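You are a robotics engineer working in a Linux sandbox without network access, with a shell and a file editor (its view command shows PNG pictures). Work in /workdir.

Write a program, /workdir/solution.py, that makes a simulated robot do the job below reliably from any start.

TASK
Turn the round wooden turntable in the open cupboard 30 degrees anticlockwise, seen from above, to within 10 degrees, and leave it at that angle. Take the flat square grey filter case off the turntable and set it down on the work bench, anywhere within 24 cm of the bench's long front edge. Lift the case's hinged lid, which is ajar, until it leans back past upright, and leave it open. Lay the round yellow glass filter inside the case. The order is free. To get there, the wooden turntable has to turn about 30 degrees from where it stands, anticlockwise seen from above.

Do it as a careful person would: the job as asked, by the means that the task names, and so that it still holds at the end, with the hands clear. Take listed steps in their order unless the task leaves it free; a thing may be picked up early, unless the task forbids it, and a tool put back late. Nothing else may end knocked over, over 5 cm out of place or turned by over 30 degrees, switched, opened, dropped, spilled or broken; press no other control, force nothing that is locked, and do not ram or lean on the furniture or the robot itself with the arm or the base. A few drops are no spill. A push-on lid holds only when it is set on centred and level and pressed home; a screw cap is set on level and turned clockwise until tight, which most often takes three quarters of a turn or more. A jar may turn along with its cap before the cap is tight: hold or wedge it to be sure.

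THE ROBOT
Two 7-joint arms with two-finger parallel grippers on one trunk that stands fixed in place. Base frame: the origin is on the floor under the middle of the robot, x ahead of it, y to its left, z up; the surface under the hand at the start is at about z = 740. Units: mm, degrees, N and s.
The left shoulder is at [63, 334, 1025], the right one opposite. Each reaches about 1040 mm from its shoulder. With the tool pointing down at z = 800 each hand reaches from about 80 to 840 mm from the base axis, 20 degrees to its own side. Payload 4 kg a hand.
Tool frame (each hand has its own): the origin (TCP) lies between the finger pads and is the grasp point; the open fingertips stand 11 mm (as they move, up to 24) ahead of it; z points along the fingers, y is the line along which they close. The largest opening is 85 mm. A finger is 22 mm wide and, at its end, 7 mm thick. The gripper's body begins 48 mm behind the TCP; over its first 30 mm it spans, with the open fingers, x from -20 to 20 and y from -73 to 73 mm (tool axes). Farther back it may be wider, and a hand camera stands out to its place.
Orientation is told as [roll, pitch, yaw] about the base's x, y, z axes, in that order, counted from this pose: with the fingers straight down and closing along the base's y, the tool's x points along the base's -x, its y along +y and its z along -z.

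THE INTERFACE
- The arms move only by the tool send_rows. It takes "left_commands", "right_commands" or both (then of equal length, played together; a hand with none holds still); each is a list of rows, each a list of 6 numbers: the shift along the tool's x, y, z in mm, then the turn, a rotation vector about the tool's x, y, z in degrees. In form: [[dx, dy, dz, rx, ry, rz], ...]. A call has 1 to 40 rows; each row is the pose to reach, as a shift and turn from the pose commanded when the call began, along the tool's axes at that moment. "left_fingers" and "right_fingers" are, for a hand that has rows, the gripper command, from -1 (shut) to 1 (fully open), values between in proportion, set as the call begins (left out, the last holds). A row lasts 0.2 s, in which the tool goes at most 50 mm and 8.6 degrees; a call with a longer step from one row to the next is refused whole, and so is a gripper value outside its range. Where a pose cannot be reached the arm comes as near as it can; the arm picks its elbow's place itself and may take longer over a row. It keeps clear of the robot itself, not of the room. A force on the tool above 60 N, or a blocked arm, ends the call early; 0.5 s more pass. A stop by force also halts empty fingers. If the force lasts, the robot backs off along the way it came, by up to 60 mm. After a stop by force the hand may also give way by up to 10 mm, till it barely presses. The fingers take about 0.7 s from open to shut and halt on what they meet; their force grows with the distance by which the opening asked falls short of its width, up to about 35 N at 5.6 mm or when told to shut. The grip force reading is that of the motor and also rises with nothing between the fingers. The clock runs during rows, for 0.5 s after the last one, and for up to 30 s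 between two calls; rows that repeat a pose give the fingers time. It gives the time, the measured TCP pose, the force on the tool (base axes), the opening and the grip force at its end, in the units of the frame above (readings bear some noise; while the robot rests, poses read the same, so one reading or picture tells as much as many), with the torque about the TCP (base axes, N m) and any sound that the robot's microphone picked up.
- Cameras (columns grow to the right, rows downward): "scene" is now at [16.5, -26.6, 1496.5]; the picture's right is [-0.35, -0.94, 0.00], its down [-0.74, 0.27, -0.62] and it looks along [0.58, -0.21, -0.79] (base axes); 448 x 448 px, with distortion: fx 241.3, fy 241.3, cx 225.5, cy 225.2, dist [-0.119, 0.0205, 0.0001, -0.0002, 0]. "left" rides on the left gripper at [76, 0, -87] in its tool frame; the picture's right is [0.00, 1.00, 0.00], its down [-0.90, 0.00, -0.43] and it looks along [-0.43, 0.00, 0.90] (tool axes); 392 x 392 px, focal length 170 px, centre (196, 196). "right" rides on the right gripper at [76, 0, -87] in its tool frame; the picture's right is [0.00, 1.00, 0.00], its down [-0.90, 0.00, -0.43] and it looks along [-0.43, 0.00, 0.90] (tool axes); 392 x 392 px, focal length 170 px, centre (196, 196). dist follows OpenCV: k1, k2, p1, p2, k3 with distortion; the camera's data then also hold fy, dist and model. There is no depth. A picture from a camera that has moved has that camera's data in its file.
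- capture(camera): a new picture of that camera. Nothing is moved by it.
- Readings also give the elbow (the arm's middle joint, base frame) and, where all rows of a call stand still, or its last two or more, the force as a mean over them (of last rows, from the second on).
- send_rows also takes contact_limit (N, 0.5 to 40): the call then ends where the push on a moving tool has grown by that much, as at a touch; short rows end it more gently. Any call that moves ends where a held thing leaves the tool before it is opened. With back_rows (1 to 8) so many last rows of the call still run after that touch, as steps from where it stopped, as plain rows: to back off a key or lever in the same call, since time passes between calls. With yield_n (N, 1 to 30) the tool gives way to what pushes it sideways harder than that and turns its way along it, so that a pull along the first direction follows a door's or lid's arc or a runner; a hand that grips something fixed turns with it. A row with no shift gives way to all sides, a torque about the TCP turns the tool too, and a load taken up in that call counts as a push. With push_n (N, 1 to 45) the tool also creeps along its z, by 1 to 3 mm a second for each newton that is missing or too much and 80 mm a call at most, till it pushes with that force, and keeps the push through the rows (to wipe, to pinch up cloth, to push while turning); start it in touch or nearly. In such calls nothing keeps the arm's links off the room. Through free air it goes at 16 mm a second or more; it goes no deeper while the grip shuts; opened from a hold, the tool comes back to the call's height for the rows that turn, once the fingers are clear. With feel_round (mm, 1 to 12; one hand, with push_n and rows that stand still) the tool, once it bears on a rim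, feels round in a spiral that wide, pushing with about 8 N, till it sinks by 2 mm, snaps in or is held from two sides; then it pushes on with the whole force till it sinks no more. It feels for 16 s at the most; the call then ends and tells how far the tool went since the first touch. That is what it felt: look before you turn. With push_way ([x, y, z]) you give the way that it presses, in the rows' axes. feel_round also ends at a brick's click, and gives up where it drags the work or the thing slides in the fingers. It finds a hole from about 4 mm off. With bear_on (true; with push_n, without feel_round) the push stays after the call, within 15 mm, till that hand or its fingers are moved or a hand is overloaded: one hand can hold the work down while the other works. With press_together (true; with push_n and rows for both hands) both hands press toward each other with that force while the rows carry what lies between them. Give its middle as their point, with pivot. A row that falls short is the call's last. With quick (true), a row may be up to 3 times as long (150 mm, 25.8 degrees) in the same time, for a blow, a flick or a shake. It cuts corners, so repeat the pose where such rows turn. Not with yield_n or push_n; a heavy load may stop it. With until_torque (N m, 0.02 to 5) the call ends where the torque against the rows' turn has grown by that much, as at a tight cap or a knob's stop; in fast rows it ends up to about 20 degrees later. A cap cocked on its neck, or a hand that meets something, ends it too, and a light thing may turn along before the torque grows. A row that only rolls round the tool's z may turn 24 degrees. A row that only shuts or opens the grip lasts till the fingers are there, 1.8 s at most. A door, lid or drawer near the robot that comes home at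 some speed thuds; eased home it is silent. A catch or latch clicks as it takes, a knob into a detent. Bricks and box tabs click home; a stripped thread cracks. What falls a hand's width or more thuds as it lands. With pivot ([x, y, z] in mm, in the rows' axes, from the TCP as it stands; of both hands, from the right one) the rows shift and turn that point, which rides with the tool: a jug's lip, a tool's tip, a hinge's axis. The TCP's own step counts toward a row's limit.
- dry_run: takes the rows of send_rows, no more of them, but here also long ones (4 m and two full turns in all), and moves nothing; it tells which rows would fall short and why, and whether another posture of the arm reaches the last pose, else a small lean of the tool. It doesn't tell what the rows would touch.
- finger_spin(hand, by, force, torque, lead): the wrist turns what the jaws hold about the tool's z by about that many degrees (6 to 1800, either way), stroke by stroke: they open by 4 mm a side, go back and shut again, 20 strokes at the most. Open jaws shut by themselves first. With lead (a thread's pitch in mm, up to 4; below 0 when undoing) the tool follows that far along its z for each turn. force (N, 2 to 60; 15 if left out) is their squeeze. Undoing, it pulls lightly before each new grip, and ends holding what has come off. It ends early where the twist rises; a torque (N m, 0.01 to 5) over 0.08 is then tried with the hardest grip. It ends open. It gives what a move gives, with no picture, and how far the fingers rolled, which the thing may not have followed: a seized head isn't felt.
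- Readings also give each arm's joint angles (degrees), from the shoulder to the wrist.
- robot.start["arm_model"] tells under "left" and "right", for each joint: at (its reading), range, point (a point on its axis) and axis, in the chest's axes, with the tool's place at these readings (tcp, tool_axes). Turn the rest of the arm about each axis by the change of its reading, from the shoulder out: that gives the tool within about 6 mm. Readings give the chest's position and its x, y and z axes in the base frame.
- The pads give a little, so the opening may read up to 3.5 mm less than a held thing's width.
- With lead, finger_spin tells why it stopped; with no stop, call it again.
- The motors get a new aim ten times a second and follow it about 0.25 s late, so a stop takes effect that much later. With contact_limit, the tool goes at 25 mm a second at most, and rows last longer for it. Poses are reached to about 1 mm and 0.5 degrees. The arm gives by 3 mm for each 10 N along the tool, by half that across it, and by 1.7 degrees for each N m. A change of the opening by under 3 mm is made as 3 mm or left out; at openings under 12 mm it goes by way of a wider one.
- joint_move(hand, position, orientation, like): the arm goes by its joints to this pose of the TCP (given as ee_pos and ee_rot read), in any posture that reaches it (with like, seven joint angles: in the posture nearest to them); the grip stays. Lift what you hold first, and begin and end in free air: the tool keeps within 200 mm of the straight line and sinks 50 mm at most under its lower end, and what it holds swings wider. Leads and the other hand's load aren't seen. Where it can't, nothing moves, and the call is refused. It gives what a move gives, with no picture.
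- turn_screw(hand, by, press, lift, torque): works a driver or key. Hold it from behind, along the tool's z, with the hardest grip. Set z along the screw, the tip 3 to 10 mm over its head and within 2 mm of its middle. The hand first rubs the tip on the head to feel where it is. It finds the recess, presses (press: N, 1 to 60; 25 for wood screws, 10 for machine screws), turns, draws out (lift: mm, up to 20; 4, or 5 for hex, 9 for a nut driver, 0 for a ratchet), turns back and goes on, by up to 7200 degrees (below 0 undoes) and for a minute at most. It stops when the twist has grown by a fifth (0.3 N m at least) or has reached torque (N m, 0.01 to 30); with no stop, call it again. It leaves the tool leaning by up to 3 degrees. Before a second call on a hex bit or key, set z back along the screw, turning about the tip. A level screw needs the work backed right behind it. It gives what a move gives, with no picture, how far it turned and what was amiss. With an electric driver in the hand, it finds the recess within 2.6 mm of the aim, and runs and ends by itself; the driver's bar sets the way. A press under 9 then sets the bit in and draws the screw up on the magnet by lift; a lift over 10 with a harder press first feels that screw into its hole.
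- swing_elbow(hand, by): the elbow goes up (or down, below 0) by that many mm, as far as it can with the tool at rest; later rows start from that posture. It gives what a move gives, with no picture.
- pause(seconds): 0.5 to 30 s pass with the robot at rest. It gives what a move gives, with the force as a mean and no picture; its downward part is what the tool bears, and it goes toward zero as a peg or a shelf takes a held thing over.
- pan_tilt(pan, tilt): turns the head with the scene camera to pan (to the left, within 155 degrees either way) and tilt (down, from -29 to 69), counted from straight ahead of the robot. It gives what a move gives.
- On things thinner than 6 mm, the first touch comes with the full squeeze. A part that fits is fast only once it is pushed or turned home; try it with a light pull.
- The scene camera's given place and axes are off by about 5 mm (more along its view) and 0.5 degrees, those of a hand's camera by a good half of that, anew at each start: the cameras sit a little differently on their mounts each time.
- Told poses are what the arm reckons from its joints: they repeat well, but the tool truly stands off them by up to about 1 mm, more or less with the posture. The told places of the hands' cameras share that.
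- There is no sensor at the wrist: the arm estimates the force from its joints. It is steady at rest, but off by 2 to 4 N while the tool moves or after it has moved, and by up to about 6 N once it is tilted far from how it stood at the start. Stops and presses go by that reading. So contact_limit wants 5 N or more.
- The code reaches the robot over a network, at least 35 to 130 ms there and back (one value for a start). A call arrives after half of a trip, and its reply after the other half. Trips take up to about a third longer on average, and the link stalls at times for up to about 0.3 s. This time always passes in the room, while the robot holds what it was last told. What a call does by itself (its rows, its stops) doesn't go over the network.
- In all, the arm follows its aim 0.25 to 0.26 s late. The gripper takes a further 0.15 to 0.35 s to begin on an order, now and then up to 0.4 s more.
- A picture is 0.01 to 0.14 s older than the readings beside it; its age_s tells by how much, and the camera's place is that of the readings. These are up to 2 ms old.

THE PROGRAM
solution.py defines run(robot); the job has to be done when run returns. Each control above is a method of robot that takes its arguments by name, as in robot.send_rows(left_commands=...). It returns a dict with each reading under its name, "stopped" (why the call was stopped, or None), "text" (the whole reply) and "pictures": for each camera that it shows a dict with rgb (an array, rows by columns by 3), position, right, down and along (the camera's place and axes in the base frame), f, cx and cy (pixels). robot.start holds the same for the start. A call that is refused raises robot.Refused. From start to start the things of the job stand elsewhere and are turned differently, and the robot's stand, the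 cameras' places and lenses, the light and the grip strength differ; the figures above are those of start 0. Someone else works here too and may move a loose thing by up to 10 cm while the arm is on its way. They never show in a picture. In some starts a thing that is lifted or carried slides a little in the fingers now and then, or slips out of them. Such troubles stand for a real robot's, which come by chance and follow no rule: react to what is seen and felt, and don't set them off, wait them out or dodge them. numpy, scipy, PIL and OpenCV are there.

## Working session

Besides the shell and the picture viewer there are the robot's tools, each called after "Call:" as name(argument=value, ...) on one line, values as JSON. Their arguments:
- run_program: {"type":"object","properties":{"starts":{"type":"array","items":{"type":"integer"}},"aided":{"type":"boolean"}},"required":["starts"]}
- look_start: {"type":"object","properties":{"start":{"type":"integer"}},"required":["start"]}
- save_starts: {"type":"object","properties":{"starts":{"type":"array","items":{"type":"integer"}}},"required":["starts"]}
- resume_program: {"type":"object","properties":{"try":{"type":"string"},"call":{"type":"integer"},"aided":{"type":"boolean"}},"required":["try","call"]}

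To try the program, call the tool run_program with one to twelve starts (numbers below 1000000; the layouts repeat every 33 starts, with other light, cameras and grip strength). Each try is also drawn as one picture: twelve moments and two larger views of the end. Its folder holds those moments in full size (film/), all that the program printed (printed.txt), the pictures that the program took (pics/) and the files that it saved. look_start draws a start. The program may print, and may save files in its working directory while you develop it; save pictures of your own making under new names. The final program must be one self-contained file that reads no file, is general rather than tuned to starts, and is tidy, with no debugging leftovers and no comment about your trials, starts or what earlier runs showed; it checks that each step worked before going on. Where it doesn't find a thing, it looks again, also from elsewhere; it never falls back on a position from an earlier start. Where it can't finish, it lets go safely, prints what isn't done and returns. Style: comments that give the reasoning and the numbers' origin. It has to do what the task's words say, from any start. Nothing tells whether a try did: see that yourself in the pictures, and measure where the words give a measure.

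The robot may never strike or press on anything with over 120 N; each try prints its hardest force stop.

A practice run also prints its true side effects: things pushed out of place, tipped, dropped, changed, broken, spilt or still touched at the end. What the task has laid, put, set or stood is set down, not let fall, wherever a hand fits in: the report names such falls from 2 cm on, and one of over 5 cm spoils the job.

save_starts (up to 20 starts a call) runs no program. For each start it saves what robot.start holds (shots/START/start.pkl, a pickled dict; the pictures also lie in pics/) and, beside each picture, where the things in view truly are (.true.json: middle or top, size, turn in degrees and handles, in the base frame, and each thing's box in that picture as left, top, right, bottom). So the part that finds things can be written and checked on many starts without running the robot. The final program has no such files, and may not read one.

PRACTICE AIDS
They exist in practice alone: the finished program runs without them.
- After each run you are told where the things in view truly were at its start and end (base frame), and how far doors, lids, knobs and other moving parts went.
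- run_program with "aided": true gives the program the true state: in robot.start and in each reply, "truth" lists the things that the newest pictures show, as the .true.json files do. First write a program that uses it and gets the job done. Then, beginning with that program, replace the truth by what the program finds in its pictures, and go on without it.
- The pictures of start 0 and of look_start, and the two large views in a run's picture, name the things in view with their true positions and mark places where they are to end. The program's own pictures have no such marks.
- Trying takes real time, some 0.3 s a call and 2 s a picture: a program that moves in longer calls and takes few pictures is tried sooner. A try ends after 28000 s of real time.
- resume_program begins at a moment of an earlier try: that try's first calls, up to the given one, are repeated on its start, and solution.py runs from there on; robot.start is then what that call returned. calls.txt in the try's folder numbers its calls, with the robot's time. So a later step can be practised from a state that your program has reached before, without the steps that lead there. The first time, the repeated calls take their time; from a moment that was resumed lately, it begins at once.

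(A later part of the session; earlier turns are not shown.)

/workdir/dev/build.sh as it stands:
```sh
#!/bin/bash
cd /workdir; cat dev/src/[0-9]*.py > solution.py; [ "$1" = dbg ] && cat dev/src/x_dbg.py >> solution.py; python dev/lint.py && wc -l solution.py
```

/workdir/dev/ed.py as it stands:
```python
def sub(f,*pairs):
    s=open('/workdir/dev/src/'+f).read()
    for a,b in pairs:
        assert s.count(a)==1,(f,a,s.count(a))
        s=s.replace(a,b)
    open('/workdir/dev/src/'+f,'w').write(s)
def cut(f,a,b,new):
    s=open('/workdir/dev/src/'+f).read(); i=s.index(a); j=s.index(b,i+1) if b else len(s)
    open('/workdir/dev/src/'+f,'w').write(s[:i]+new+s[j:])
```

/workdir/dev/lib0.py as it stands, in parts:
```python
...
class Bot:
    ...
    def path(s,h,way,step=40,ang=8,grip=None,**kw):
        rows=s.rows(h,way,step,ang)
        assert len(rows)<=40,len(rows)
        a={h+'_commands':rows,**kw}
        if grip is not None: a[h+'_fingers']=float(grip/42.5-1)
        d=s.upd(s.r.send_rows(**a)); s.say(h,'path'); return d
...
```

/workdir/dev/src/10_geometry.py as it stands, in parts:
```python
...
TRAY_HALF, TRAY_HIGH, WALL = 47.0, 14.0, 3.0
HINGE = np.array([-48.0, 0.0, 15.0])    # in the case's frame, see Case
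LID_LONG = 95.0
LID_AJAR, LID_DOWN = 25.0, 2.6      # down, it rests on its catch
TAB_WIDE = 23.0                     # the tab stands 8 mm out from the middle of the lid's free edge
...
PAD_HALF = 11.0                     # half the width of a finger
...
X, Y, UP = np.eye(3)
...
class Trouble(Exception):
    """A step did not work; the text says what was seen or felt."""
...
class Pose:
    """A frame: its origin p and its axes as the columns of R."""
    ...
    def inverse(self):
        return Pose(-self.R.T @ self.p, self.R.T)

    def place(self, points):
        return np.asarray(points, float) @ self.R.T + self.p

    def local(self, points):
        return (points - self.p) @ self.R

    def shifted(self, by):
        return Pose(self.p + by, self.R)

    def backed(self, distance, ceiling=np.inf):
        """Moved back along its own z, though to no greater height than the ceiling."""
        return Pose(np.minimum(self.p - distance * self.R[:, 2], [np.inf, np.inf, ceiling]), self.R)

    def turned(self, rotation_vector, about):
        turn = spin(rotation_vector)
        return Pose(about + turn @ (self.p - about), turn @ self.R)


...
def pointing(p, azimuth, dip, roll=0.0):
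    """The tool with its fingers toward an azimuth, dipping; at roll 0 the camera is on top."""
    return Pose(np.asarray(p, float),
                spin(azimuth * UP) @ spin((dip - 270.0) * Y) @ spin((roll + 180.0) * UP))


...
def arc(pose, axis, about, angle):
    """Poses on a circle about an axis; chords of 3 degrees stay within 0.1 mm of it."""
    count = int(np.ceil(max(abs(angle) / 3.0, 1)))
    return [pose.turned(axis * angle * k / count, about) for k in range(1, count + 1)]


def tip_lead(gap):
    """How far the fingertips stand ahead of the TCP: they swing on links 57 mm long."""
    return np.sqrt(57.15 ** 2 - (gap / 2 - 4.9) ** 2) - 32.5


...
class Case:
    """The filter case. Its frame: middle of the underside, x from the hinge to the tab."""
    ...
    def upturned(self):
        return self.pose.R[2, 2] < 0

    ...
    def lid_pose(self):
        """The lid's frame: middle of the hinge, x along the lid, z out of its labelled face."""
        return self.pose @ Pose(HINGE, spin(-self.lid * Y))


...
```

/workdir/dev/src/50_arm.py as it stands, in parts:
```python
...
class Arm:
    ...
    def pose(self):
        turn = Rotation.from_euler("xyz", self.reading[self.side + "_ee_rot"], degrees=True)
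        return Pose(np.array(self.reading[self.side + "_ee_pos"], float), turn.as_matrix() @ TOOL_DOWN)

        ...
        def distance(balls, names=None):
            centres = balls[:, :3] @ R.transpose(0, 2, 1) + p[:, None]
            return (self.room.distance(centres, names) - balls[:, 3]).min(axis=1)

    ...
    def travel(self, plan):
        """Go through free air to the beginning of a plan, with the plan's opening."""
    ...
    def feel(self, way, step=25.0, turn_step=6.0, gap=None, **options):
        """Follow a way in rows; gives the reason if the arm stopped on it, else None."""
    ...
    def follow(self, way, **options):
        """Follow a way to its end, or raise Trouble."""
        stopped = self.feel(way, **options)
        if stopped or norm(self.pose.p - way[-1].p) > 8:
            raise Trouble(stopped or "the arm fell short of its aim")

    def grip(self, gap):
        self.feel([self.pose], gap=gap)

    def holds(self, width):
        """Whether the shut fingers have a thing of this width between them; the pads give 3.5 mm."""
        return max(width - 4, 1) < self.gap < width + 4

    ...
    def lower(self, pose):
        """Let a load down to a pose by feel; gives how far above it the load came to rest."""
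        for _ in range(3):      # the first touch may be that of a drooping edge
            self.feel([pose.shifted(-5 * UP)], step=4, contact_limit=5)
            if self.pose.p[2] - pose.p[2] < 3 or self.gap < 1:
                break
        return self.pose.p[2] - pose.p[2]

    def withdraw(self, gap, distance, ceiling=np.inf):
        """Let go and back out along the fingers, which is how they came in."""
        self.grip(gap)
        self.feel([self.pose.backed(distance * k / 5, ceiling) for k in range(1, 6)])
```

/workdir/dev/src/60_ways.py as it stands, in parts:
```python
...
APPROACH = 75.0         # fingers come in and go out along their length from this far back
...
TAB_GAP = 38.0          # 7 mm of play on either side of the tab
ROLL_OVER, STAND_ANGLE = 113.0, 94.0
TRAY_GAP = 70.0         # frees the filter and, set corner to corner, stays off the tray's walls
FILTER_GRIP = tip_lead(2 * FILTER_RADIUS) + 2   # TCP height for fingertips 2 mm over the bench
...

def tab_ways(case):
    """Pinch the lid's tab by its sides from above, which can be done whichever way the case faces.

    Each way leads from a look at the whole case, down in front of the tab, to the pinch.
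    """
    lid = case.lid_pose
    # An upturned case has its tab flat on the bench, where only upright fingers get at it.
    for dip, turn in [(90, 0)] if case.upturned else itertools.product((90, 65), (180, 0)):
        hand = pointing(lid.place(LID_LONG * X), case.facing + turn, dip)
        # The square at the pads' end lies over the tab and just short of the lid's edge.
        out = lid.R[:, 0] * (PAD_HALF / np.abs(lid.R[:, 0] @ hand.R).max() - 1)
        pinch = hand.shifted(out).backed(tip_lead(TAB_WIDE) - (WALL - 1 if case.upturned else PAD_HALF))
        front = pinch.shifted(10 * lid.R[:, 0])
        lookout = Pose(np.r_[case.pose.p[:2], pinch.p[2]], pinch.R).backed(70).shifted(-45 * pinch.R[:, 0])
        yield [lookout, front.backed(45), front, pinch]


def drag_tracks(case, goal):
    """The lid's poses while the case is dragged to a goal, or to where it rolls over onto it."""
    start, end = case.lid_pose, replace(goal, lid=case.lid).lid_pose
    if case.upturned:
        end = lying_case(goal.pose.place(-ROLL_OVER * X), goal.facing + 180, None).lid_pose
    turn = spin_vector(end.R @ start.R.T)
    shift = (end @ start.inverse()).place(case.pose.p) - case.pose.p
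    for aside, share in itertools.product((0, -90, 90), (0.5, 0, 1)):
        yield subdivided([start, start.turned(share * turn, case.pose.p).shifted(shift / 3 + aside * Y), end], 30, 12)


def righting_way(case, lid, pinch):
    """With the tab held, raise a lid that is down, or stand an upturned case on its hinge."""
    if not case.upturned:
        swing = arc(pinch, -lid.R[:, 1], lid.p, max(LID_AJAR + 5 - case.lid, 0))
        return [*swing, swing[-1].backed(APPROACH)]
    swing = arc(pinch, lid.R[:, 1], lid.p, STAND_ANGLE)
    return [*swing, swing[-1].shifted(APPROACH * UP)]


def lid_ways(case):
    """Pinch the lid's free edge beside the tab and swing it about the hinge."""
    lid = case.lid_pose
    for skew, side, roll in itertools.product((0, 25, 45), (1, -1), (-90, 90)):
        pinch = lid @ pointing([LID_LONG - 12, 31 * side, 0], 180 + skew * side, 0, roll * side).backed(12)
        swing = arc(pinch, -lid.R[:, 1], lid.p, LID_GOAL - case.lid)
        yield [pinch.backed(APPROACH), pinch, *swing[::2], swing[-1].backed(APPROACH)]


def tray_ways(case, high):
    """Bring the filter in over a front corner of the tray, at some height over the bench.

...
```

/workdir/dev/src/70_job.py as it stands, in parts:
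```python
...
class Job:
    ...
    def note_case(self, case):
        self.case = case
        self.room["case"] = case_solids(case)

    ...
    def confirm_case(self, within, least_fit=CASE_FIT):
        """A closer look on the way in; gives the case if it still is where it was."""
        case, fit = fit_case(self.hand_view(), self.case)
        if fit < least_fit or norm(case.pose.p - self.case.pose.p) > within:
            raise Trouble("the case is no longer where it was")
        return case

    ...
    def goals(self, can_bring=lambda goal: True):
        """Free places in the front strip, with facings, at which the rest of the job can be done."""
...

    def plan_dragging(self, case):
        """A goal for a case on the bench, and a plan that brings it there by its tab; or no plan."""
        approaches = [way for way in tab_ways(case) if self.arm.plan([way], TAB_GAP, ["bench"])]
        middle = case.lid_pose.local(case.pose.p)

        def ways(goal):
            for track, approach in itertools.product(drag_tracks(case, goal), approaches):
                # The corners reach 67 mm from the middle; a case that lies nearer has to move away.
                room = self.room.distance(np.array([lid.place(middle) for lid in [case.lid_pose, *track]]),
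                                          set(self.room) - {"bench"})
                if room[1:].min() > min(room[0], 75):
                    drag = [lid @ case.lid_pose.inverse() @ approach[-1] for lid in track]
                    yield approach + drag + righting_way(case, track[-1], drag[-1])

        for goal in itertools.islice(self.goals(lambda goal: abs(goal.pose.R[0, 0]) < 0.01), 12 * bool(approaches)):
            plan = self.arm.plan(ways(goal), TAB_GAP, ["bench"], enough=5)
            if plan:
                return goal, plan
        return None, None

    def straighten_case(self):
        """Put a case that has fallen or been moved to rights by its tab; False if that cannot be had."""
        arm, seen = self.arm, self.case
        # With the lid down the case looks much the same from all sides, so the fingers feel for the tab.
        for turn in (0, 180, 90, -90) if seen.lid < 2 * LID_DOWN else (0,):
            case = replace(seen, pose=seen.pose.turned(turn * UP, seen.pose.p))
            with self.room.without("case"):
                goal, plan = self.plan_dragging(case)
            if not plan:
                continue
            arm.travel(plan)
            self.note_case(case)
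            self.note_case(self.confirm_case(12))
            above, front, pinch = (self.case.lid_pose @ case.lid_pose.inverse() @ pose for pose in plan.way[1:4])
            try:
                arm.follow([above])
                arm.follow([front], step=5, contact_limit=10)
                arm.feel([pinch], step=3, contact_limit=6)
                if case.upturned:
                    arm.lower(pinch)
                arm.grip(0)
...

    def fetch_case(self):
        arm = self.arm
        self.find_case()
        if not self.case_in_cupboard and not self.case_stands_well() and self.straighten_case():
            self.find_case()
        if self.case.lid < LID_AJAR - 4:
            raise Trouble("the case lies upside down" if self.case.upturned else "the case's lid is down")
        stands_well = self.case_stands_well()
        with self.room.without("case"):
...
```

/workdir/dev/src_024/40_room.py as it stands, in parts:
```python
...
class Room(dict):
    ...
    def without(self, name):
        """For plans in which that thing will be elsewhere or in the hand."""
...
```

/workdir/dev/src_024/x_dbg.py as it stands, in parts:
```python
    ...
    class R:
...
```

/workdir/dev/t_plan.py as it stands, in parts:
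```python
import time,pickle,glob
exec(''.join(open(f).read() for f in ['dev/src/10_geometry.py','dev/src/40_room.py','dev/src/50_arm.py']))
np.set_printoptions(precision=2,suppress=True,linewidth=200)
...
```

```bash
cd /workdir && ls runs | tail -5 && tail -40 runs/027_start6/log.txt | cut -c1-260; cat dev/t_land.py dev/landings.py dev/common.py
```

```text
025_start8
025_start9
026_start0
026_start8
027_start6
  [29] feel None t174.1 [593.2 -99.2 764. ] gap 24.0 F[-2.8, 0.4, 6.6] q[ -1.  66. -53.  75.  53.  65.  10.] 
  [29] feel None t189.7 [ 339.8 -265.6  846.5] gap 24.0 F[-0.2, -3.0, 3.3] q[  68.   77.   22.   94.   27.   92. -157.] 
PIC 3 fetch_case/straighten_case/_withdraw/show [[910.0, -190.0, 973.0], 28.9] [[340.0, -279.0, 788.0], 180.0, 85] [2.6] [[286.0, 96.0, 743.0], 0]
stood [ 339.8 -265.6  846.5] 24.0 [-0.2, -3.0, 3.3] [([340.0, -279.0, 788.0], 85, None), ([340.0, -290.0, 790.0], None, 2.6)]
PIC 4 fetch_case/straighten_case/_withdraw/show [[910.0, -190.0, 973.0], 28.9] [[340.0, -279.0, 788.0], 180.0, 85] [2.6] [[286.0, 96.0, 743.0], 0]
2s [ 339.8 -265.6  846.5] 24.0 [-0.2, -3.0, 3.3] [([340.0, -279.0, 788.0], 85, None), ([340.0, -290.0, 789.0], None, 2.6)]
  [29] feel None t194.7 [ 340.2 -265.9  865.7] gap 24.0 F[-0.9, -3.2, -1.7] q[  68.   75.   23.   96.   28.   93. -156.] 
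PIC 5 fetch_case/straighten_case/_withdraw/show [[910.0, -190.0, 973.0], 28.9] [[340.0, -279.0, 808.0], 180.0, 85] [2.7] [[286.0, 96.0, 743.0], 0]
lifted [ 340.2 -265.9  865.7] 24.0 [-0.9, -3.2, -1.7] [([340.0, -279.0, 808.0], 85, None), ([340.0, -290.0, 809.0], None, 2.7)]
  [29] feel None t199.8 [ 340.2 -265.7  846.6] gap 24.0 F[-0.8, -2.7, -0.2] q[  67.   77.   22.   94.   27.   93. -157.] 
PIC 6 fetch_case/straighten_case/_withdraw/show [[910.0, -190.0, 973.0], 28.9] [[340.0, -279.0, 789.0], 180.0, 85] [2.7] [[286.0, 96.0, 743.0], 0]
back [ 340.2 -265.7  846.6] 24.0 [-0.8, -2.7, -0.2] [([340.0, -279.0, 789.0], 85, None), ([340.0, -290.0, 790.0], None, 2.7)]
  [29] feel None t201.2 [ 340.3 -265.7  846.9] gap 38.1 F[-0.8, -2.7, 0.3] q[  67.   77.   22.   94.   27.   93. -157.] 
PIC 7 fetch_case/straighten_case/_withdraw/show [[910.0, -190.0, 973.0], 28.9] [[341.0, -283.0, 788.0], -180.0, 90] [2.7] [[286.0, 96.0, 743.0], 0]
open [ 340.3 -265.7  846.9] 38.1 [-0.8, -2.7, 0.3] [([341.0, -283.0, 788.0], 90, None), ([341.0, -295.0, 788.0], None, 2.7)]
PIC 8 fetch_case/straighten_case/_withdraw/show [[910.0, -190.0, 973.0], 28.9] [[341.0, -283.0, 788.0], -180.0, 90] [2.7] [[286.0, 96.0, 743.0], 0]
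2s [ 340.3 -265.7  846.9] 38.1 [-0.8, -2.7, 0.3] [([341.0, -283.0, 788.0], 90, None), ([341.0, -294.0, 788.0], None, 2.7)]
  [29] feel None t205.2 [ 340.4 -190.8  840.8] gap 38.1 F[-0.4, -4.6, -1.4] q[  74.   81.   27.   81.   21.  102. -148.] 
PIC 9 fetch_case/straighten_case/_withdraw/show [[910.0, -190.0, 973.0], 28.9] [[341.0, -283.0, 788.0], -180.0, 90] [2.7] [[286.0, 96.0, 743.0], 0]
out [ 340.4 -190.8  840.8] 38.1 [-0.4, -4.6, -1.4] [([341.0, -283.0, 788.0], 90, None), ([341.0, -294.0, 788.0], None, 2.7)]
Traceback (most recent call last):
  File "solution.py", line 1542, in run
    try: _run(R())
         ~~~~^^^^^
  File "solution.py", line 1491, in run
    if before in done and attempt(robot, name, step):
                          ~~~~~~~^^^^^^^^^^^^^^^^^^^
  File "solution.py", line 1473, in attempt
    step()
    ~~~~^^
  File "solution.py", line 1294, in fetch_case
    if not self.case_in_cupboard and not self.case_stands_well() and self.straighten_case():
                                                                     ~~~~~~~~~~~~~~~~~~~~^^
  File "solution.py", line 1287, in straighten_case
    arm.withdraw(TAB_GAP, APPROACH)
    ~~~~~~~~~~~~^^^^^^^^^^^^^^^^^^^
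  File "solution.py", line 1570, in _withdraw
    self.feel([self.pose.backed(distance)]); show('out'); raise SystemError
                                                          ^^^^^^^^^^^^^^^^^
SystemError
import sys; sys.path.insert(0,'dev')
from common import *
from landings import *
for n,c in [(n,lying_case([x,y,740],yaw-90,lid)) for n,x,y,yaw,lid in LAND]+[(n,lying_case([x,y,740],f,None)) for n,x,y,f in UPS]:
    j=offline_job(n); j.note_case(c); t=time.time(); j.room.pop('case')
    ap=[(p and round(p.spare)) for w in tab_ways(c) for p in [j.arm.plan([w],TAB_GAP,['bench'])]]
    g,p=j.plan_dragging(c)
    print(n,c.upturned,ap,p and (g.pose.p,round(g.facing),round(p.spare)),f'{time.time()-t:.0f}s',flush=True)
# layout, x, y, yaw, lid  (own injected drops of run 025)
LAND=[(0,545,-213,-124,22),(1,591,-266,-125,21),(2,616,-179,-94,28),(3,688,-219,20,13),(5,563,-355,89,17),(7,619,-290,-68,20),(8,555,-227,-116,17),(9,649,-151,-79,53),(14,540,-167,-50,26),(16,610,-285,16,17)]
UPS=[(4,753,-133,96),(6,574,-154,67),(23,666,-121,-92)]
import time,pickle,glob,sys,os
for _f in sorted(glob.glob('/workdir/dev/src/[0-9]*.py')): exec(compile(open(_f).read(),_f,'exec'))
from PIL import Image,ImageDraw
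np.set_printoptions(precision=2,suppress=True,linewidth=200)
def records(pat='0*',tags=None):
    for f in sorted(glob.glob(f'/workdir/runs/{pat}/data.pkl')):
        for r in pickle.load(open(f,'rb')):
            r['run']=f.split('/')[-2]
            if tags is None or r['tag'] in tags: yield r
def true_case(r):
    K=r['truth']; return Case(upright(np.array(K['grey filter case_top']['top'])-3*UP,K['grey filter case']['yaw']-90),K['grey filter case lid']['now'])
def true_C(r): return np.array(r['truth']['wooden turntable']['centre'])+10*UP
def crop(view,pts,size=600,pad=15,marks=None,text='',gain=1.0):
    px=view.project(pts); lo=px.min(0)-pad; hi=px.max(0)+pad; c=(lo+hi)/2; h=(hi-lo).max()/2; s=size/(2*h)
    M=np.array([[s,0,size/2-s*c[0]],[0,s,size/2-s*c[1]]])
    im=Image.fromarray(np.clip(gain*cv2.warpAffine(view.rgb,M,(size,size),flags=cv2.INTER_CUBIC),0,255).astype(np.uint8)); d=ImageDraw.Draw(im)
    if marks is not None:
        for u,v in view.project(marks)*s+M[:,2]: d.ellipse([u-1,v-1,u+1,v+1],fill=(0,255,0))
    d.text((3,3),text,fill=(0,255,255)); return im
def sheet(ims,cols,out='/workdir/v/a.png'):
    w,h=max(i.width for i in ims),max(i.height for i in ims); W=Image.new('RGB',(w*cols,h*-(-len(ims)//cols)))
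    for k,i in enumerate(ims): W.paste(i,(w*(k%cols),h*(k//cols)))
    W.save(out)
_M={}
def view_of(r):
    if r['cam']!='right': return View(r['pic'])
    if r['run'] not in _M:
        d='/workdir/runs/'+r['run']+'/mount.pkl'
        if not os.path.exists(d):
            c=next(records(r['run'],['calib'])); m=camera_mount(View(c['pic']),Pose(c['p'],c['R']))[0]; pickle.dump((m.p,m.R),open(d,'wb'))
        _M[r['run']]=Pose(*pickle.load(open(d,'rb')))
    return View(r['pic'],Pose(r['p'],r['R'])@_M[r['run']])
_old_view_of=view_of
def view_of(r):
    if r['cam']=='right' and 'mount' in r: return View(r['pic'],r['mount'] and Pose(r['p'],r['R'])@Pose(*r['mount']))
    return _old_view_of(r)
class Fake:
    def __init__(s,n): s.start=pickle.load(open(f'/workdir/shots/{n}/start.pkl','rb'))
def offline_job(n):
    import json
    j=Job(Fake(n)); T={t['name']+('_top' if 'top' in t else ''):t for t in json.load(open(f'/workdir/shots/{n}/pics/000_scene.true.json'))['things']}
    r=dict(truth=T); top=true_C(r); j.note_table(top); j.edge=top[0]-720; j.case=true_case(r)
    F=np.array(T['yellow filter']['centre']); F[2]=740; j.note_filter(F)
    views=[View(j.robot.start['pictures'][s]) for s in ('left','right')]
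    j.room['clutter']=[clutter_solid(views,np.array([j.edge+15,-500,744]),np.array([top[0]-160,450,890]),F)]
    return j
def explain(j,plan,touching=(),load=NO_LOAD):
    kin=j.arm.kinematics; q=plan.posture[None]
    for pose in [plan.way[0]]+subdivided(plan.way,40,15):
        q,miss,ag=kin.toward(q,pose,5); balls=np.r_[HAND_BALLS]
        d={n:j.room.distance(pose.place(balls[:,:3]),[n])-balls[:,3] for n in j.room}; n=min(d,key=lambda n:d[n].min())
        print(pose.p.round(),q[0].round(),'ag',ag.round(3),'clear',j.arm.clearance(q,plan.gap,touching,load).round(),n,d[n].argmin(),d[n].min().round())
def pic_file(path):
    import json
    d=json.load(open(path+'.json')); d=d.get('camera',d); d['rgb']=np.array(Image.open(path+'.png').convert('RGB')); return d
```

```bash
cd /workdir && cat > /tmp/e.py <<'EOF'
import sys; sys.path.insert(0,'dev')
from ed import *
sub('60_ways.py',("ROLL_OVER, STAND_ANGLE = 113.0, 94.0\n","ROLL_OVER = TRAY_HALF + HINGE[2] - HINGE[0]     # how far the case gets in rolling over its hinge side\n"))
cut('60_ways.py','def tab_ways','def drag_tracks','''def tab_ways(case, dips=(90, 65)):
    """Pinch the lid's tab by its sides from above, which can be done whichever way the case faces.

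    Each way leads from a look at the whole case, down in front of the tab, to the pinch.
    """
    lid = case.lid_pose
    # An upturned case has its tab flat on the bench, where only upright fingers get at it.
    for dip, turn in [(90, 0)] if case.upturned else itertools.product(dips, (180, 0)):
        hand = pointing(lid.place(LID_LONG * X), case.facing + turn, dip)
        # The square at the pads' end lies over the tab and just reaches the lid's edge.
        out = lid.R[:, 0] * (PAD_HALF * np.abs(lid.R[:, 0] @ hand.R).sum() - 1)
        pinch = hand.shifted(out).backed(tip_lead(TAB_WIDE) - (WALL - 1 if case.upturned else PAD_HALF))
        front = pinch.shifted(10 * lid.R[:, 0])
        lookout = Pose(np.r_[case.pose.p[:2], pinch.p[2]], pinch.R).backed(70).shifted(-45 * pinch.R[:, 0])
        yield [lookout, front.backed(45), front, pinch]


''')
cut('60_ways.py','def righting_way','def lid_ways','''def righting_way(case, lid, pinch):
    """With the tab held, raise a lid that is down, or stand an upturned case on its hinge side."""
    angle = case.lid - 90 if case.upturned else max(LID_AJAR + 5 - case.lid, 0)
    swing = arc(pinch, -lid.R[:, 1], lid.p, angle)
    return [*swing, swing[-1].backed(APPROACH)]


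def rolled(pose, case, angle):
    """Poses on the way as the case rolls about its lower back edge, forward if the angle is above 0."""
    return arc(pose, case.pose.R[:, 1], case.pose.place(-TRAY_HALF * X), angle)


def rolling_ways(case):
    """Take the case by its tab while it stands on its hinge side, and let it down to lie as given."""
    for _, *way in tab_ways(case, (45, 65)):
        standing = [rolled(pose, case, -90)[-1] for pose in way]
        yield [*standing, *rolled(standing[-1], case, 90), *righting_way(case, case.lid_pose, way[-1])]


''')
cut('70_job.py','    def plan_dragging','    def fetch_case','''    def plan_dragging(self, case):
        """A goal for a case on the bench, and a plan that brings it there by its tab; or no plan."""
        approaches = [way for way in tab_ways(case) if self.arm.plan([way], TAB_GAP, ["bench"])]
        middle = case.lid_pose.local(case.pose.p)

        def can_end_there(goal):
            return abs(round(goal.facing)) == 90 and (not case.upturned or self.plan_rolling(goal))

        def ways(goal):
            for track, approach in itertools.product(drag_tracks(case, goal), approaches):
                # The corners reach 67 mm from the middle; a case that lies nearer has to move away.
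                room = self.room.distance(np.array([lid.place(middle) for lid in [case.lid_pose, *track]]),
                                          set(self.room) - {"bench"})
                if room[1:].min() > min(room[0], 75):
                    drag = [lid @ case.lid_pose.inverse() @ approach[-1] for lid in track]
                    yield approach + drag + righting_way(case, track[-1], drag[-1])

        for goal in itertools.islice(self.goals(can_end_there), 12 if approaches else 0):
            plan = self.arm.plan(ways(goal), TAB_GAP, ["bench"], enough=5)
            if plan:
                return goal, plan
        return None, None

    def plan_rolling(self, goal):
        return self.arm.plan(rolling_ways(replace(goal, lid=LID_DOWN)), TAB_GAP, ["bench"])

    def straighten_case(self):
        """Put a case that has fallen or been moved to rights by its tab; False if that cannot be had."""
        seen = self.case
        # With the lid down the case looks much the same from all sides, so the fingers feel for the tab.
        for turn in (0, 180, 90, -90) if seen.lid < 2 * LID_DOWN else (0,):
            case = replace(seen, pose=seen.pose.turned(turn * UP, seen.pose.p))
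            with self.room.without("case"):
                goal, plan = self.plan_dragging(case)
            if plan:
                self.arm.travel(plan)
                self.note_case(case)
                self.note_case(self.confirm_case(12))
                approach = [self.case.lid_pose @ case.lid_pose.inverse() @ pose for pose in plan.way[1:4]]
                if self.lead_by_tab(approach + plan.way[4:]):
                    break
        else:
            self.note_case(seen)
            return False
        if case.upturned:       # the wrist can only turn it half way over in one grip
            self.note_case(Case(rolled(goal.pose, goal, -90)[-1], LID_DOWN))
            with self.room.without("case"):
                plan = self.plan_rolling(goal)
            self.arm.travel(plan)
            if not self.lead_by_tab(plan.way):
                raise Trouble("the fingers do not find the tab of the case that they stood up")
        self.note_case(goal)
        return True

    def lead_by_tab(self, way):
        """Pinch the tab and follow the rest of a way with it; False if the fingers find no tab."""
        arm = self.arm
        above, front, pinch, *track, _ = way
        try:
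            arm.follow([above])
            arm.follow([front], step=5, contact_limit=10)
            arm.feel([pinch], step=3, contact_limit=6)
            if self.case.upturned:
                arm.lower(pinch)
            arm.grip(0)
            if not arm.holds(TAB_WIDE):
                return False
            arm.follow(track, step=15)
            return True
        finally:
            arm.withdraw(TAB_GAP, APPROACH)

''')
sub('10_geometry.py',("return self.pose.R[2, 2] < 0","return self.pose.R[2, 2] < -0.5"))
EOF
python /tmp/e.py && dev/build.sh && timeout 550 python dev/t_land.py
```

```text
ATTR? pop
ATTR? get
1527 solution.py
0 False [40, 40, 21, None] (array([ 340., -230.,  740.]), 90, 15) 2s
1 False [39, 39, 16, None] (array([ 390., -260.,  740.]), 90, 28) 1s
2 False [75, 27, 49, None] (array([ 340., -230.,  740.]), 90, 19) 2s
3 False [36, 13, None, 41] (array([ 390., -260.,  740.]), -90, 24) 1s
5 False [12, None, None, 18] (array([ 340., -230.,  740.]), -90, 10) 1s
7 False [73, 26, 33, None] (array([ 340., -230.,  740.]), -90, 9) 1s
8 False [51, 51, 26, None] (array([ 340., -230.,  740.]), 90, 12) 2s
9 False [12, 20, 57, None] (array([ 340., -230.,  740.]), -90, 12) 1s
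14 False [54, 54, 20, 12] (array([ 340., -230.,  740.]), -90, 11) 1s
16 False [21, None, None, 35] (array([ 340., -230.,  740.]), -90, 7) 1s
4 True [None] None 0s
6 True [10] (array([ 340., -230.,  740.]), 90, 4) 4s
23 True [32] (array([ 340., -230.,  740.]), 90, 4) 4s
```

```bash
cd /workdir && python dev/mkresume.py 025_start6 6 650 -170
```

```text
ATTR? get
ATTR? pop
1577 solution.py
```

Call:
resume_program(try="025_start6", call=43, aided=true)

```text
start 6: the program ran to its end; ended at 462 s after 154 calls; force stops 0; side effects: none; picture: runs/028_start6/film.png
truly, at the start (base frame, mm): wooden turntable middle [910.0, -190.0, 973.0], turned to -0.0 degrees (shut 0.0, open 360.0); grey filter case middle [834.0, -85.0, 990.0], turned -135.0 degrees; bench front strip top [315.0, 0.0, 740.0], turned -90.0 degrees; grey filter case lid middle [838.0, -88.0, 1020.0], turned to 24.6 degrees (shut 0.0, open 125.0); yellow filter middle [286.0, 96.0, 743.0], turned -161.0 degrees; grey filter case top [835.0, -85.0, 986.0], turned -135.0 degrees; wide-angle lens front cap middle [482.0, 68.0, 841.0], turned -70.0 degrees; wide-angle lens focus ring middle [482.0, 68.0, 804.0], turned to 0.0 degrees (shut 0.0, open 120.0); wide-angle lens middle [482.0, 68.0, 792.0], turned -70.0 degrees
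truly, at the end (base frame, mm): wooden turntable middle [910.0, -190.0, 973.0], turned to 28.9 degrees (shut 0.0, open 360.0); grey filter case middle [340.0, -231.0, 747.0], turned 180.0 degrees; bench front strip top [315.0, 0.0, 740.0], turned -90.0 degrees; grey filter case lid middle [340.0, -304.0, 798.0], turned to 118.0 degrees (shut 0.0, open 125.0); yellow filter middle [341.0, -231.0, 747.0], turned -161.0 degrees; grey filter case top [340.0, -232.0, 743.0], turned 180.0 degrees; ultra-wide lens front cap middle [480.0, -70.0, 799.0], turned -115.0 degrees; ultra-wide lens focus ring middle [480.0, -70.0, 787.0], turned to 0.0 degrees (shut 0.0, open 120.0); ultra-wide lens middle [480.0, -70.0, 771.0], turned -115.0 degrees; ultra-wide lens aperture ring middle [480.0, -70.0, 760.0], turned to 0.0 degrees (shut 0.0, open 51.0); right cupboard door middle [646.0, -455.0, 990.0], turned to 128.0 degrees (shut 0.0, open 128.0); wide-angle lens front cap middle [482.0, 68.0, 841.0], turned -70.0 degrees; reportage lens front cap middle [572.0, 0.0, 829.0], turned -82.0 degrees; wide-angle lens focus ring middle [482.0, 68.0, 804.0], turned to 0.0 degrees (shut 0.0, open 120.0); reportage lens focus ring middle [572.0, 0.0, 799.0], turned to 0.0 degrees (shut 0.0, open 120.0); wide-angle lens middle [482.0, 68.0, 792.0], turned -70.0 degrees
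truly, parts that move: wooden turntable turns from 0 (shut) to 360 (open) degrees: -0 at the start, -0 to 28.9 on the way, 28.9 at the end; grey filter case lid turns from 0 (shut) to 125 (open) degrees: 24.6 at the start, 2.6 to 118.2 on the way, 118 at the end; wide-angle lens focus ring turns from 0 (shut) to 120 (open) degrees: 0 at the start, 0 to 0 on the way, 0 at the end; cupboard wing latch turns from 0 (shut) to 90 (open) degrees: 90 at the start, 90 to 90 on the way, 90 at the end; right cupboard door turns from 0 (shut) to 128 (open) degrees: 128 at the start, 128 to 128 on the way, 128 at the end; ultra-wide lens focus ring turns from 0 (shut) to 120 (open) degrees: 0 at the start, 0 to 0 on the way, 0 at the end; ultra-wide lens aperture ring turns from 0 (shut) to 51 (open) degrees: 0 at the start, 0 to 0 on the way, 0 at the end; reportage lens focus ring turns from 0 (shut) to 120 (open) degrees: 0 at the start, 0 to 0 on the way, 0 at the end
True
opening the lid: the opening reads 0.0 mm, which is not the lid
Done: turntable at 28 degrees, lid at 120 degrees.
```

```bash
cd /workdir && grep -v '^  \[\] JM\|plan ' runs/028_start6/log.txt | cut -c1-230 | head -70
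```

```text
True
  [0] travel None t102.8 [ 589.9 -255.1  828.8] gap 85.1 F[1.9, 3.2, -0.2] q[ -6.  41.   9. 111. -80.  43. 136.] 
PIC 0 fetch_case/find_case/view_from/hand_view [[910.0, -190.0, 973.0], 28.9] [[574.0, -154.0, 754.0], -23.0, 177] [2.6] [[286.0, 96.0, 743.0], 0]
  [5] search_case Case([ 572.8 -151.3  740. ] f-112.4 l-1.0) 0.54 
  [21] search_case Case([ 573.  -152.3  760.2] f-23.0 l2.6) 0.73 
  [27] feel None t130.5 [ 590.1 -255.3  829.2] gap 38.1 F[1.9, 3.1, -0.2] q[ -6.  41.   9. 111. -80.  43. 136.] 
  [27] travel None t139.9 [ 531.3 -134.3  835.2] gap 38.1 F[0.6, -0.2, -0.7] q[  -5.   50.  -49.   89. -138.  -60.  101.] 
PIC 1 straighten_case/confirm_case/hand_view [[910.0, -190.0, 973.0], 28.9] [[574.0, -154.0, 754.0], -23.0, 177] [2.6] [[286.0, 96.0, 743.0], 0]
  [27] confirm_case Case([ 573.9 -152.9  760.2] f-23.2 l2.6) 
  [27] feel None t141.9 [ 636.6 -179.5  810.1] gap 38.1 F[1.0, 0.9, -1.2] q[  -7.   61.  -48.   70. -136.  -68.  115.] 
  [27] feel None t144.3 [ 635.6 -179.9  765.1] gap 38.1 F[-0.6, 1.2, -0.2] q[  -6.   64.  -46.   71. -133.  -63.  113.] 
  [27] feel None t145.8 [ 627.9 -175.1  765.6] gap 38.1 F[0.3, 0.5, -1.4] q[  -6.   64.  -46.   73. -133.  -62.  112.] 
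  [27] feel stopped in row 2 (right hand): the force on the tool changed by as much as was asked; the commanded pose now lies on the row's line, as far along as t t147.1 [ 626.7 -175.9  762.7] gap 38.1 F[0.5, 0.5, -0.6] q[  -6.   
  [27] lower -2.57 
  [27] feel None t148.7 [ 626.9 -175.3  764. ] gap 0.0 F[1.5, 1.3, 1.7] q[  -6.   64.  -47.   73. -133.  -62.  111.] 
  [27] feel None t150.1 [ 626.6 -175.5  762.9] gap 38.1 F[1.0, 0.4, -1.2] q[  -6.   64.  -46.   73. -133.  -62.  111.] 
  [27] feel None t151.7 [ 626.9 -175.9  838.5] gap 38.1 F[0.5, 0.3, -1.4] q[  -7.   58.  -50.   70. -136.  -70.  114.] 
  [32] travel None t172.9 [ 555.8 -193.3  835.4] gap 38.1 F[-0.2, 1.0, -0.7] q[-13.  52. -53.  88.  45.  63.  16.] 
PIC 2 straighten_case/confirm_case/hand_view [[910.0, -190.0, 973.0], 28.9] [[573.0, -154.0, 754.0], -23.0, 177] [2.6] [[286.0, 96.0, 743.0], 0]
  [32] confirm_case Case([ 572.  -153.2  760.2] f66.1 l2.6) 
  [32] feel None t174.8 [599.1 -90.9 809.9] gap 38.1 F[1.8, -0.8, 0.1] q[  2.  61. -50.  71.  46.  68.  14.] 
  [32] feel None t177.2 [599.3 -91.6 764.7] gap 38.1 F[0.9, 0.4, -0.6] q[  2.  64. -47.  72.  48.  63.  13.] 
  [32] feel None t178.6 [ 595.4 -101.3  766.1] gap 38.1 F[1.8, 1.3, -1.0] q[  1.  63. -47.  75.  48.  62.  12.] 
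  [32] feel stopped in row 2 (right hand): the force on the tool changed by as much as was asked; the commanded pose now lies on the row's line, as far along as t t179.9 [ 595.5 -100.1  762.8] gap 38.1 F[1.7, 0.1, 0.1] q[  2.  64.
  [32] lower -2.47 
  [32] feel None t181.4 [595.5 -99.8 764.1] gap 24.0 F[1.3, 0.9, 2.0] q[  2.  64. -47.  74.  48.  62.  12.] 
  [32] feel None t196.4 [ 339.1 -273.8  848.2] gap 24.0 F[-1.9, -3.5, -0.4] q[  76.   76.   35.   99.   19.   82. -146.] 
  [32] feel None t197.6 [ 339.2 -274.   848.4] gap 38.1 F[-1.9, -3.4, 0.1] q[  76.   76.   35.   99.   19.   82. -146.] 
  [32] feel None t199.2 [ 339.2 -198.9  852.2] gap 38.1 F[-0.2, -4.2, -1.1] q[  78.   77.   34.   87.   16.   95. -143.] 
  [33] travel None t211.0 [ 339.8 -338.6  899.6] gap 38.1 F[1.2, 2.5, 0.9] q[-32.  29.   9. 121. -39.  70. -21.] 
  [33] feel None t211.8 [ 339.7 -338.4  899.4] gap 38.1 F[1.0, 1.6, 0.5] q[-32.  29.   9. 122. -39.  69. -21.] 
  [33] feel None t214.3 [ 340.3 -306.8  868.2] gap 38.1 F[0.9, 2.0, 2.1] q[-30.  32.   7. 126. -45.  62. -17.] 
  [33] feel None t215.7 [ 339.7 -306.1  857. ] gap 38.1 F[0.5, 2.0, 1.7] q[-30.  34.   6. 126. -45.  60. -15.] 
  [33] feel None t216.9 [ 340.2 -306.5  858. ] gap 24.0 F[0.7, 1.4, 1.6] q[-30.  34.   7. 126. -45.  61. -16.] 
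  [33] feel None t225.5 [ 340.2 -179.3  822.3] gap 24.0 F[-0.6, 0.3, -3.3] q[  60.   32.   26.  120.    1.   42. -127.] 
  [33] feel None t226.7 [ 340.3 -179.2  822.3] gap 37.6 F[-0.4, 0.3, -3.2] q[  60.   32.   26.  120.    1.   42. -127.] 
  [33] feel None t228.3 [ 340.4 -157.   893.7] gap 37.6 F[0.9, -0.9, -2.3] q[  64.   25.   28.  113.    3.   56. -129.] 
  [33] feel None t230.1 [ 340.6 -156.7  893.2] gap 85.1 F[1.3, -0.6, -1.8] q[  64.   25.   28.  112.    3.   57. -129.] 
  [33] travel None t233.0 [ 437.7 -194.4  829.4] gap 85.1 F[-0.2, -1.4, 0.6] q[  40.   62.   43.   72.  -26.   98. -156.] 
PIC 3 fetch_case/find_case/view_from/hand_view [[910.0, -190.0, 973.0], 28.9] [[341.0, -231.0, 747.0], -180.0, 0] [26.7] [[286.0, 96.0, 743.0], 0]
  [38] search_case Case([ 338.1 -231.6  740. ] f89.7 l25.8) 0.75 
  [40] plan_carrying Case([ 338.1 -231.6  740. ] f89.7 l25.8) Plan([ 293.2 -118.   795.3] z[-0.  -0.9 -0.5] q[  76.   65.   21.   87.    9.   85. -153.] sp18) 
  [40] feel None t240.8 [ 437.7 -194.4  829.5] gap 14.1 F[-0.2, -1.4, 0.7] q[  40.   62.   43.   72.  -26.   98. -156.] 
  [40] travel None t247.2 [ 293.1 -117.8  794.8] gap 14.1 F[0.8, -2.4, -1.5] q[  77.   65.   23.   86.    8.   85. -151.] 
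  [40] feel None t248.0 [ 293.  -117.5  788. ] gap 14.1 F[0.7, -2.7, -2.6] q[  77.   66.   23.   87.    8.   84. -152.] 
PIC 4 take_case/confirm_case/hand_view [[910.0, -190.0, 973.0], 28.9] [[341.0, -231.0, 747.0], -180.0, 0] [26.7] [[286.0, 96.0, 743.0], 0]
  [40] confirm_case Case([ 341.5 -233.3  740. ] f90.1 l27.2) 
  [40] feel None t250.9 [ 295.9 -160.1  788. ] gap 14.1 F[-0.4, -2.3, -2.2] q[  77.   64.   24.   94.   10.   78. -151.] 
PIC 5 take_case/confirm_case/hand_view [[910.0, -190.0, 973.0], 28.9] [[341.0, -231.0, 747.0], -180.0, 0] [26.7] [[286.0, 96.0, 743.0], 0]
  [41] confirm_case Case([ 340.4 -232.2  740. ] f90.2 l27.5) 
  [41] feel None t253.7 [ 295.  -197.9  766.4] gap 14.1 F[-0.4, -2.0, 0.1] q[  75.   65.   24.  101.   10.   70. -152.] 
PIC 6 take_case/confirm_case/hand_view [[910.0, -190.0, 973.0], 28.9] [[341.0, -231.0, 747.0], -180.0, 0] [26.7] [[286.0, 96.0, 743.0], 0]
  [41] confirm_case Case([ 340.9 -234.   740. ] f89.9 l26.4) 
  [41] feel None t255.6 [ 294.9 -197.6  766.6] gap 2.9 F[-0.4, -1.9, 0.3] q[  75.   65.   24.  101.   10.   70. -152.] 
  [41] feel None t256.8 [ 294.9 -197.6  780.9] gap 2.9 F[-1.0, -2.8, -0.9] q[  76.   63.   24.  102.   11.   71. -152.] 
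  [41] feel None t258.4 [ 293.  -196.3  790.5] gap 2.9 F[-1.4, -3.1, -2.1] q[  76.   62.   25.  102.   11.   72. -152.] 
  [41] feel stopped in row 8 (right hand): the force on the tool changed by as much as was asked; the commanded pose now lies on the row's line, as far along as t t260.7 [ 293.2 -196.8  766.6] gap 2.9 F[0.5, -2.2, -0.1] q[  76.   
  [41] lower 0.63 
  [41] feel None t261.9 [ 293.2 -196.8  766.6] gap 14.1 F[0.4, -2.3, -0.2] q[  76.   65.   24.  101.   10.   70. -152.] 
  [41] feel None t263.5 [ 293.5 -131.3  787.4] gap 14.1 F[-0.1, -3.1, -2.3] q[  77.   65.   24.   89.    8.   82. -151.] 
  [41] feel None t265.3 [ 293.6 -131.7  787.4] gap 85.1 F[-0.1, -3.0, -2.2] q[  77.   65.   24.   89.    8.   82. -151.] 
  [41] travel None t269.8 [ 435.9 -196.5  829.1] gap 85.1 F[0.4, -1.5, 1.5] q[  40.   62.   43.   73.  -25.   98. -156.] 
PIC 7 fetch_case/find_case/view_from/hand_view [[910.0, -190.0, 973.0], 28.9] [[339.0, -230.0, 747.0], 180.0, 0] [26.6] [[286.0, 96.0, 743.0], 0]
  [46] search_case Case([ 336.4 -230.9  740. ] f89.2 l25.8) 0.78 
  [46] travel None t284.3 [ 660.4 -170.4 1072.8] gap 85.1 F[2.6, 0.0, -1.8] q[ -14.   27.  -54.  111.  107.   44. -110.] 
PIC 8 look_at_table/view_from/hand_view [[910.0, -190.0, 973.0], 28.9] [[339.0, -230.0, 747.0], 180.0, 0] [26.6] [[286.0, 96.0, 743.0], 0]
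  [46] fit_turntable [ 908.8 -188.9  983. ] 1.63 
  [46] grain_direction 46.00 39.47 
  [46] look_at_table False turned 28.5
  [47] travel None t301.6 [ 277.6 -144.7  829. ] gap 85.1 F[0.9, -1.7, -0.7] q[  49.   43.  -35.  121. -128.  -71.    2.] 
```

View /workdir/runs/028_start6/film.png

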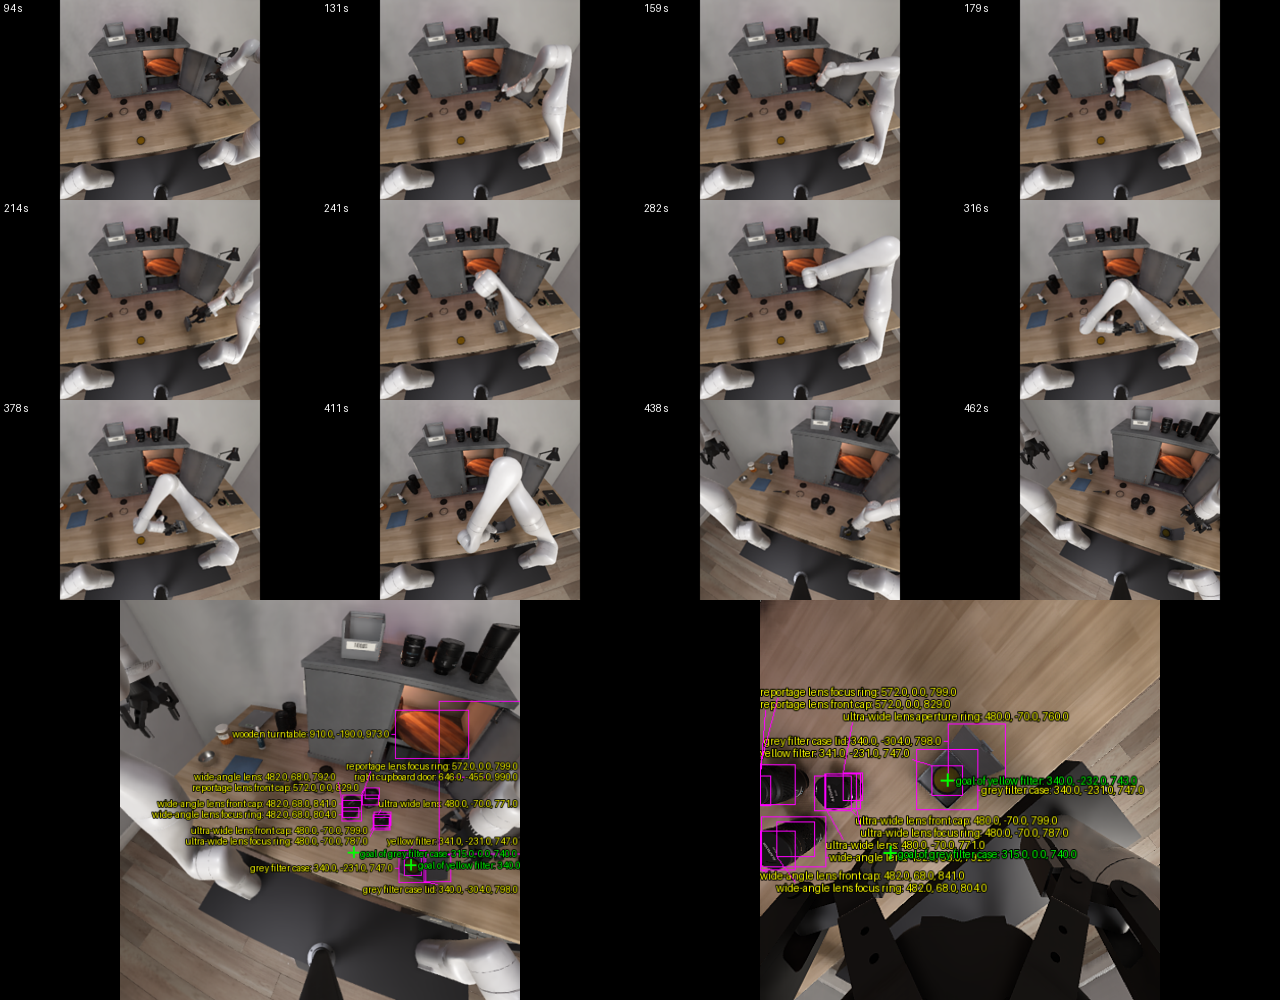

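```bash
cd /workdir && grep -v '^  \[\] JM\|plan ' runs/028_start6/log.txt | cut -c1-250 | sed -n 70,110p
```

```text
  [47] travel None t301.6 [ 277.6 -144.7  829. ] gap 85.1 F[0.9, -1.7, -0.7] q[  49.   43.  -35.  121. -128.  -71.    2.] 
PIC 9 fetch_case/find_case/view_from/hand_view [[910.0, -190.0, 973.0], 28.9] [[339.0, -230.0, 747.0], 180.0, 0] [26.6] [[286.0, 96.0, 743.0], 0]
  [51] search_case Case([ 339. -232.  740.] f89.5 l27.0) 0.80 
  [54] feel None t310.3 [ 278.  -144.7  829.1] gap 23.5 F[0.4, -1.6, -0.7] q[  49.   43.  -35.  121. -128.  -71.    2.] 
  [54] travel None t316.1 [ 308.6 -128.4  832.6] gap 23.5 F[0.0, -3.3, -1.2] q[  44.   66.  -34.   85. -140. -106.   85.] 
PIC 10 open_lid/confirm_case/hand_view [[910.0, -190.0, 973.0], 28.9] [[339.0, -230.0, 747.0], 180.0, 0] [26.6] [[286.0, 96.0, 743.0], 0]
  [54] confirm_case Case([ 339.4 -232.9  740. ] f88.9 l26.9) 
  [54] feel None t320.3 [ 308.6 -195.4  797.6] gap 23.5 F[0.1, -2.4, -1.2] q[  39.   67.  -32.   97. -136.  -96.   80.] 
  [54] feel None t321.7 [ 308.6 -195.6  797.6] gap 0.0 F[0.4, -2.1, -1.1] q[  39.   67.  -32.   97. -136.  -96.   80.] 
  [54] feel None t322.9 [ 308.6 -195.6  797.6] gap 24.0 F[0.4, -2.1, -1.1] q[  39.   67.  -32.   97. -136.  -96.   80.] 
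  [54] feel None t324.7 [ 309.  -128.   832.1] gap 24.0 F[-0.9, -3.5, -1.3] q[  44.   66.  -34.   85. -140. -106.   84.] 
opening the lid: the opening reads 0.0 mm, which is not the lid
  [54] feel None t326.4 [ 309.1 -128.2  831.9] gap 85.1 F[-0.9, -3.5, -1.2] q[  44.   66.  -34.   85. -140. -106.   84.] 
  [54] travel None t331.8 [ 280.3 -146.4  828.9] gap 85.1 F[1.3, -0.6, -1.0] q[  58.   39.  -20.  122. -133.  -62.    9.] 
PIC 11 fetch_case/find_case/view_from/hand_view [[910.0, -190.0, 973.0], 28.9] [[273.0, -291.0, 747.0], -177.0, 0] [26.5] [[286.0, 96.0, 743.0], 0]
  [58] search_case Case([ 273.2 -293.   740. ] f92.6 l26.5) 0.81 
  [62] feel None t340.8 [ 280.4 -146.5  829. ] gap 38.5 F[1.2, -0.7, -1.1] q[  58.   39.  -20.  122. -133.  -63.    9.] 
  [62] travel None t343.3 [ 269.8 -223.   860.7] gap 38.5 F[1.4, -0.7, -1.6] q[  19.   28.  -40.  127. -143.  -60.    6.] 
PIC 12 straighten_case/confirm_case/hand_view [[910.0, -190.0, 973.0], 28.9] [[273.0, -291.0, 747.0], -177.0, 0] [26.5] [[286.0, 96.0, 743.0], 0]
  [62] confirm_case Case([ 272.7 -292.6  740. ] f92.8 l26.3) 
  [62] feel None t344.5 [ 268.5 -208.5  860.4] gap 38.5 F[1.2, -2.4, -1.8] q[  21.   29.  -40.  126. -144.  -61.    5.] 
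  [62] feel None t346.9 [ 270.1 -227.8  820. ] gap 38.5 F[0.7, 0.7, -0.4] q[  22.   34.  -36.  130. -136.  -53.   -1.] 
  [62] feel None t348.3 [ 270.1 -237.   815.3] gap 38.5 F[0.4, -0.1, 0.1] q[  22.   34.  -35.  132. -135.  -52.   -1.] 
  [62] feel None t349.8 [ 270.2 -236.9  815.4] gap 24.0 F[0.5, 0.0, 0.1] q[  22.   34.  -35.  132. -135.  -52.   -1.] 
  [62] feel None t352.6 [ 339.1 -178.5  821.9] gap 24.0 F[0.4, 0.8, -2.0] q[  18.   38.  -36.  116. -138.  -58.    8.] 
  [62] feel None t353.8 [ 339.3 -178.4  822.1] gap 37.6 F[0.3, 0.8, -1.6] q[  18.   38.  -36.  116. -138.  -58.    8.] 
  [62] feel None t355.4 [ 339.4 -150.8  892.4] gap 37.6 F[0.6, -0.8, -1.1] q[  18.   32.  -40.  108. -146.  -70.   14.] 
  [62] feel None t357.1 [ 339.4 -151.   892. ] gap 84.7 F[0.7, -0.7, -1.1] q[  18.   32.  -40.  108. -146.  -70.   14.] 
  [62] travel None t359.4 [ 280.3 -144.8  829.5] gap 84.7 F[0.5, -0.9, -1.7] q[  52.   41.  -30.  122. -129.  -68.    4.] 
PIC 13 fetch_case/find_case/view_from/hand_view [[910.0, -190.0, 973.0], 28.9] [[340.0, -231.0, 747.0], 180.0, 0] [29.3] [[286.0, 96.0, 743.0], 0]
  [66] search_case Case([ 340.3 -232.2  740. ] f89.9 l29.7) 0.79 
  [68] feel None t367.3 [ 280.4 -144.7  829.8] gap 24.4 F[0.0, -1.1, -1.4] q[  52.   42.  -30.  122. -129.  -68.    5.] 
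  [68] travel None t372.9 [ 309.3 -133.2  839.7] gap 24.4 F[-0.4, -2.9, -1.0] q[  41.   64.  -36.   88. -139. -105.   84.] 
PIC 14 open_lid/confirm_case/hand_view [[910.0, -190.0, 973.0], 28.9] [[340.0, -231.0, 747.0], 180.0, 0] [29.3] [[286.0, 96.0, 743.0], 0]
  [68] confirm_case Case([ 340.3 -233.2  740. ] f89.2 l29.3) 
  [68] feel None t376.9 [ 309.3 -196.9  801.5] gap 24.4 F[0.3, -2.0, -0.7] q[  37.   65.  -34.   99. -135.  -95.   80.] 
  [68] feel None t378.4 [ 309.1 -196.9  802.3] gap 4.0 F[-0.2, -1.5, 1.6] q[  37.   65.  -34.   99. -135.  -95.   80.] 
  [68] feel None t385.0 [ 309.1 -325.5  838.3] gap 4.0 F[0.7, 1.0, -0.8] q[ -78.   56.  -78.  133. -139.  -42.  153.] 
  [68] feel None t386.2 [ 309.1 -325.3  838.3] gap 24.0 F[0.6, 0.9, -0.8] q[ -78.   56.  -78.  134. -139.  -42.  153.] 
  [68] feel None t387.8 [ 308.8 -360.2  904.5] gap 24.0 F[0.4, 2.3, -0.4] q[ -88.   61.  -97.  126. -143.  -63.  152.] 
  [68] feel None t389.5 [ 309.3 -360.4  904.7] gap 85.1 F[0.3, 1.8, 0.1] q[ -88.   61.  -97.  126. -143.  -63.  152.] 
```

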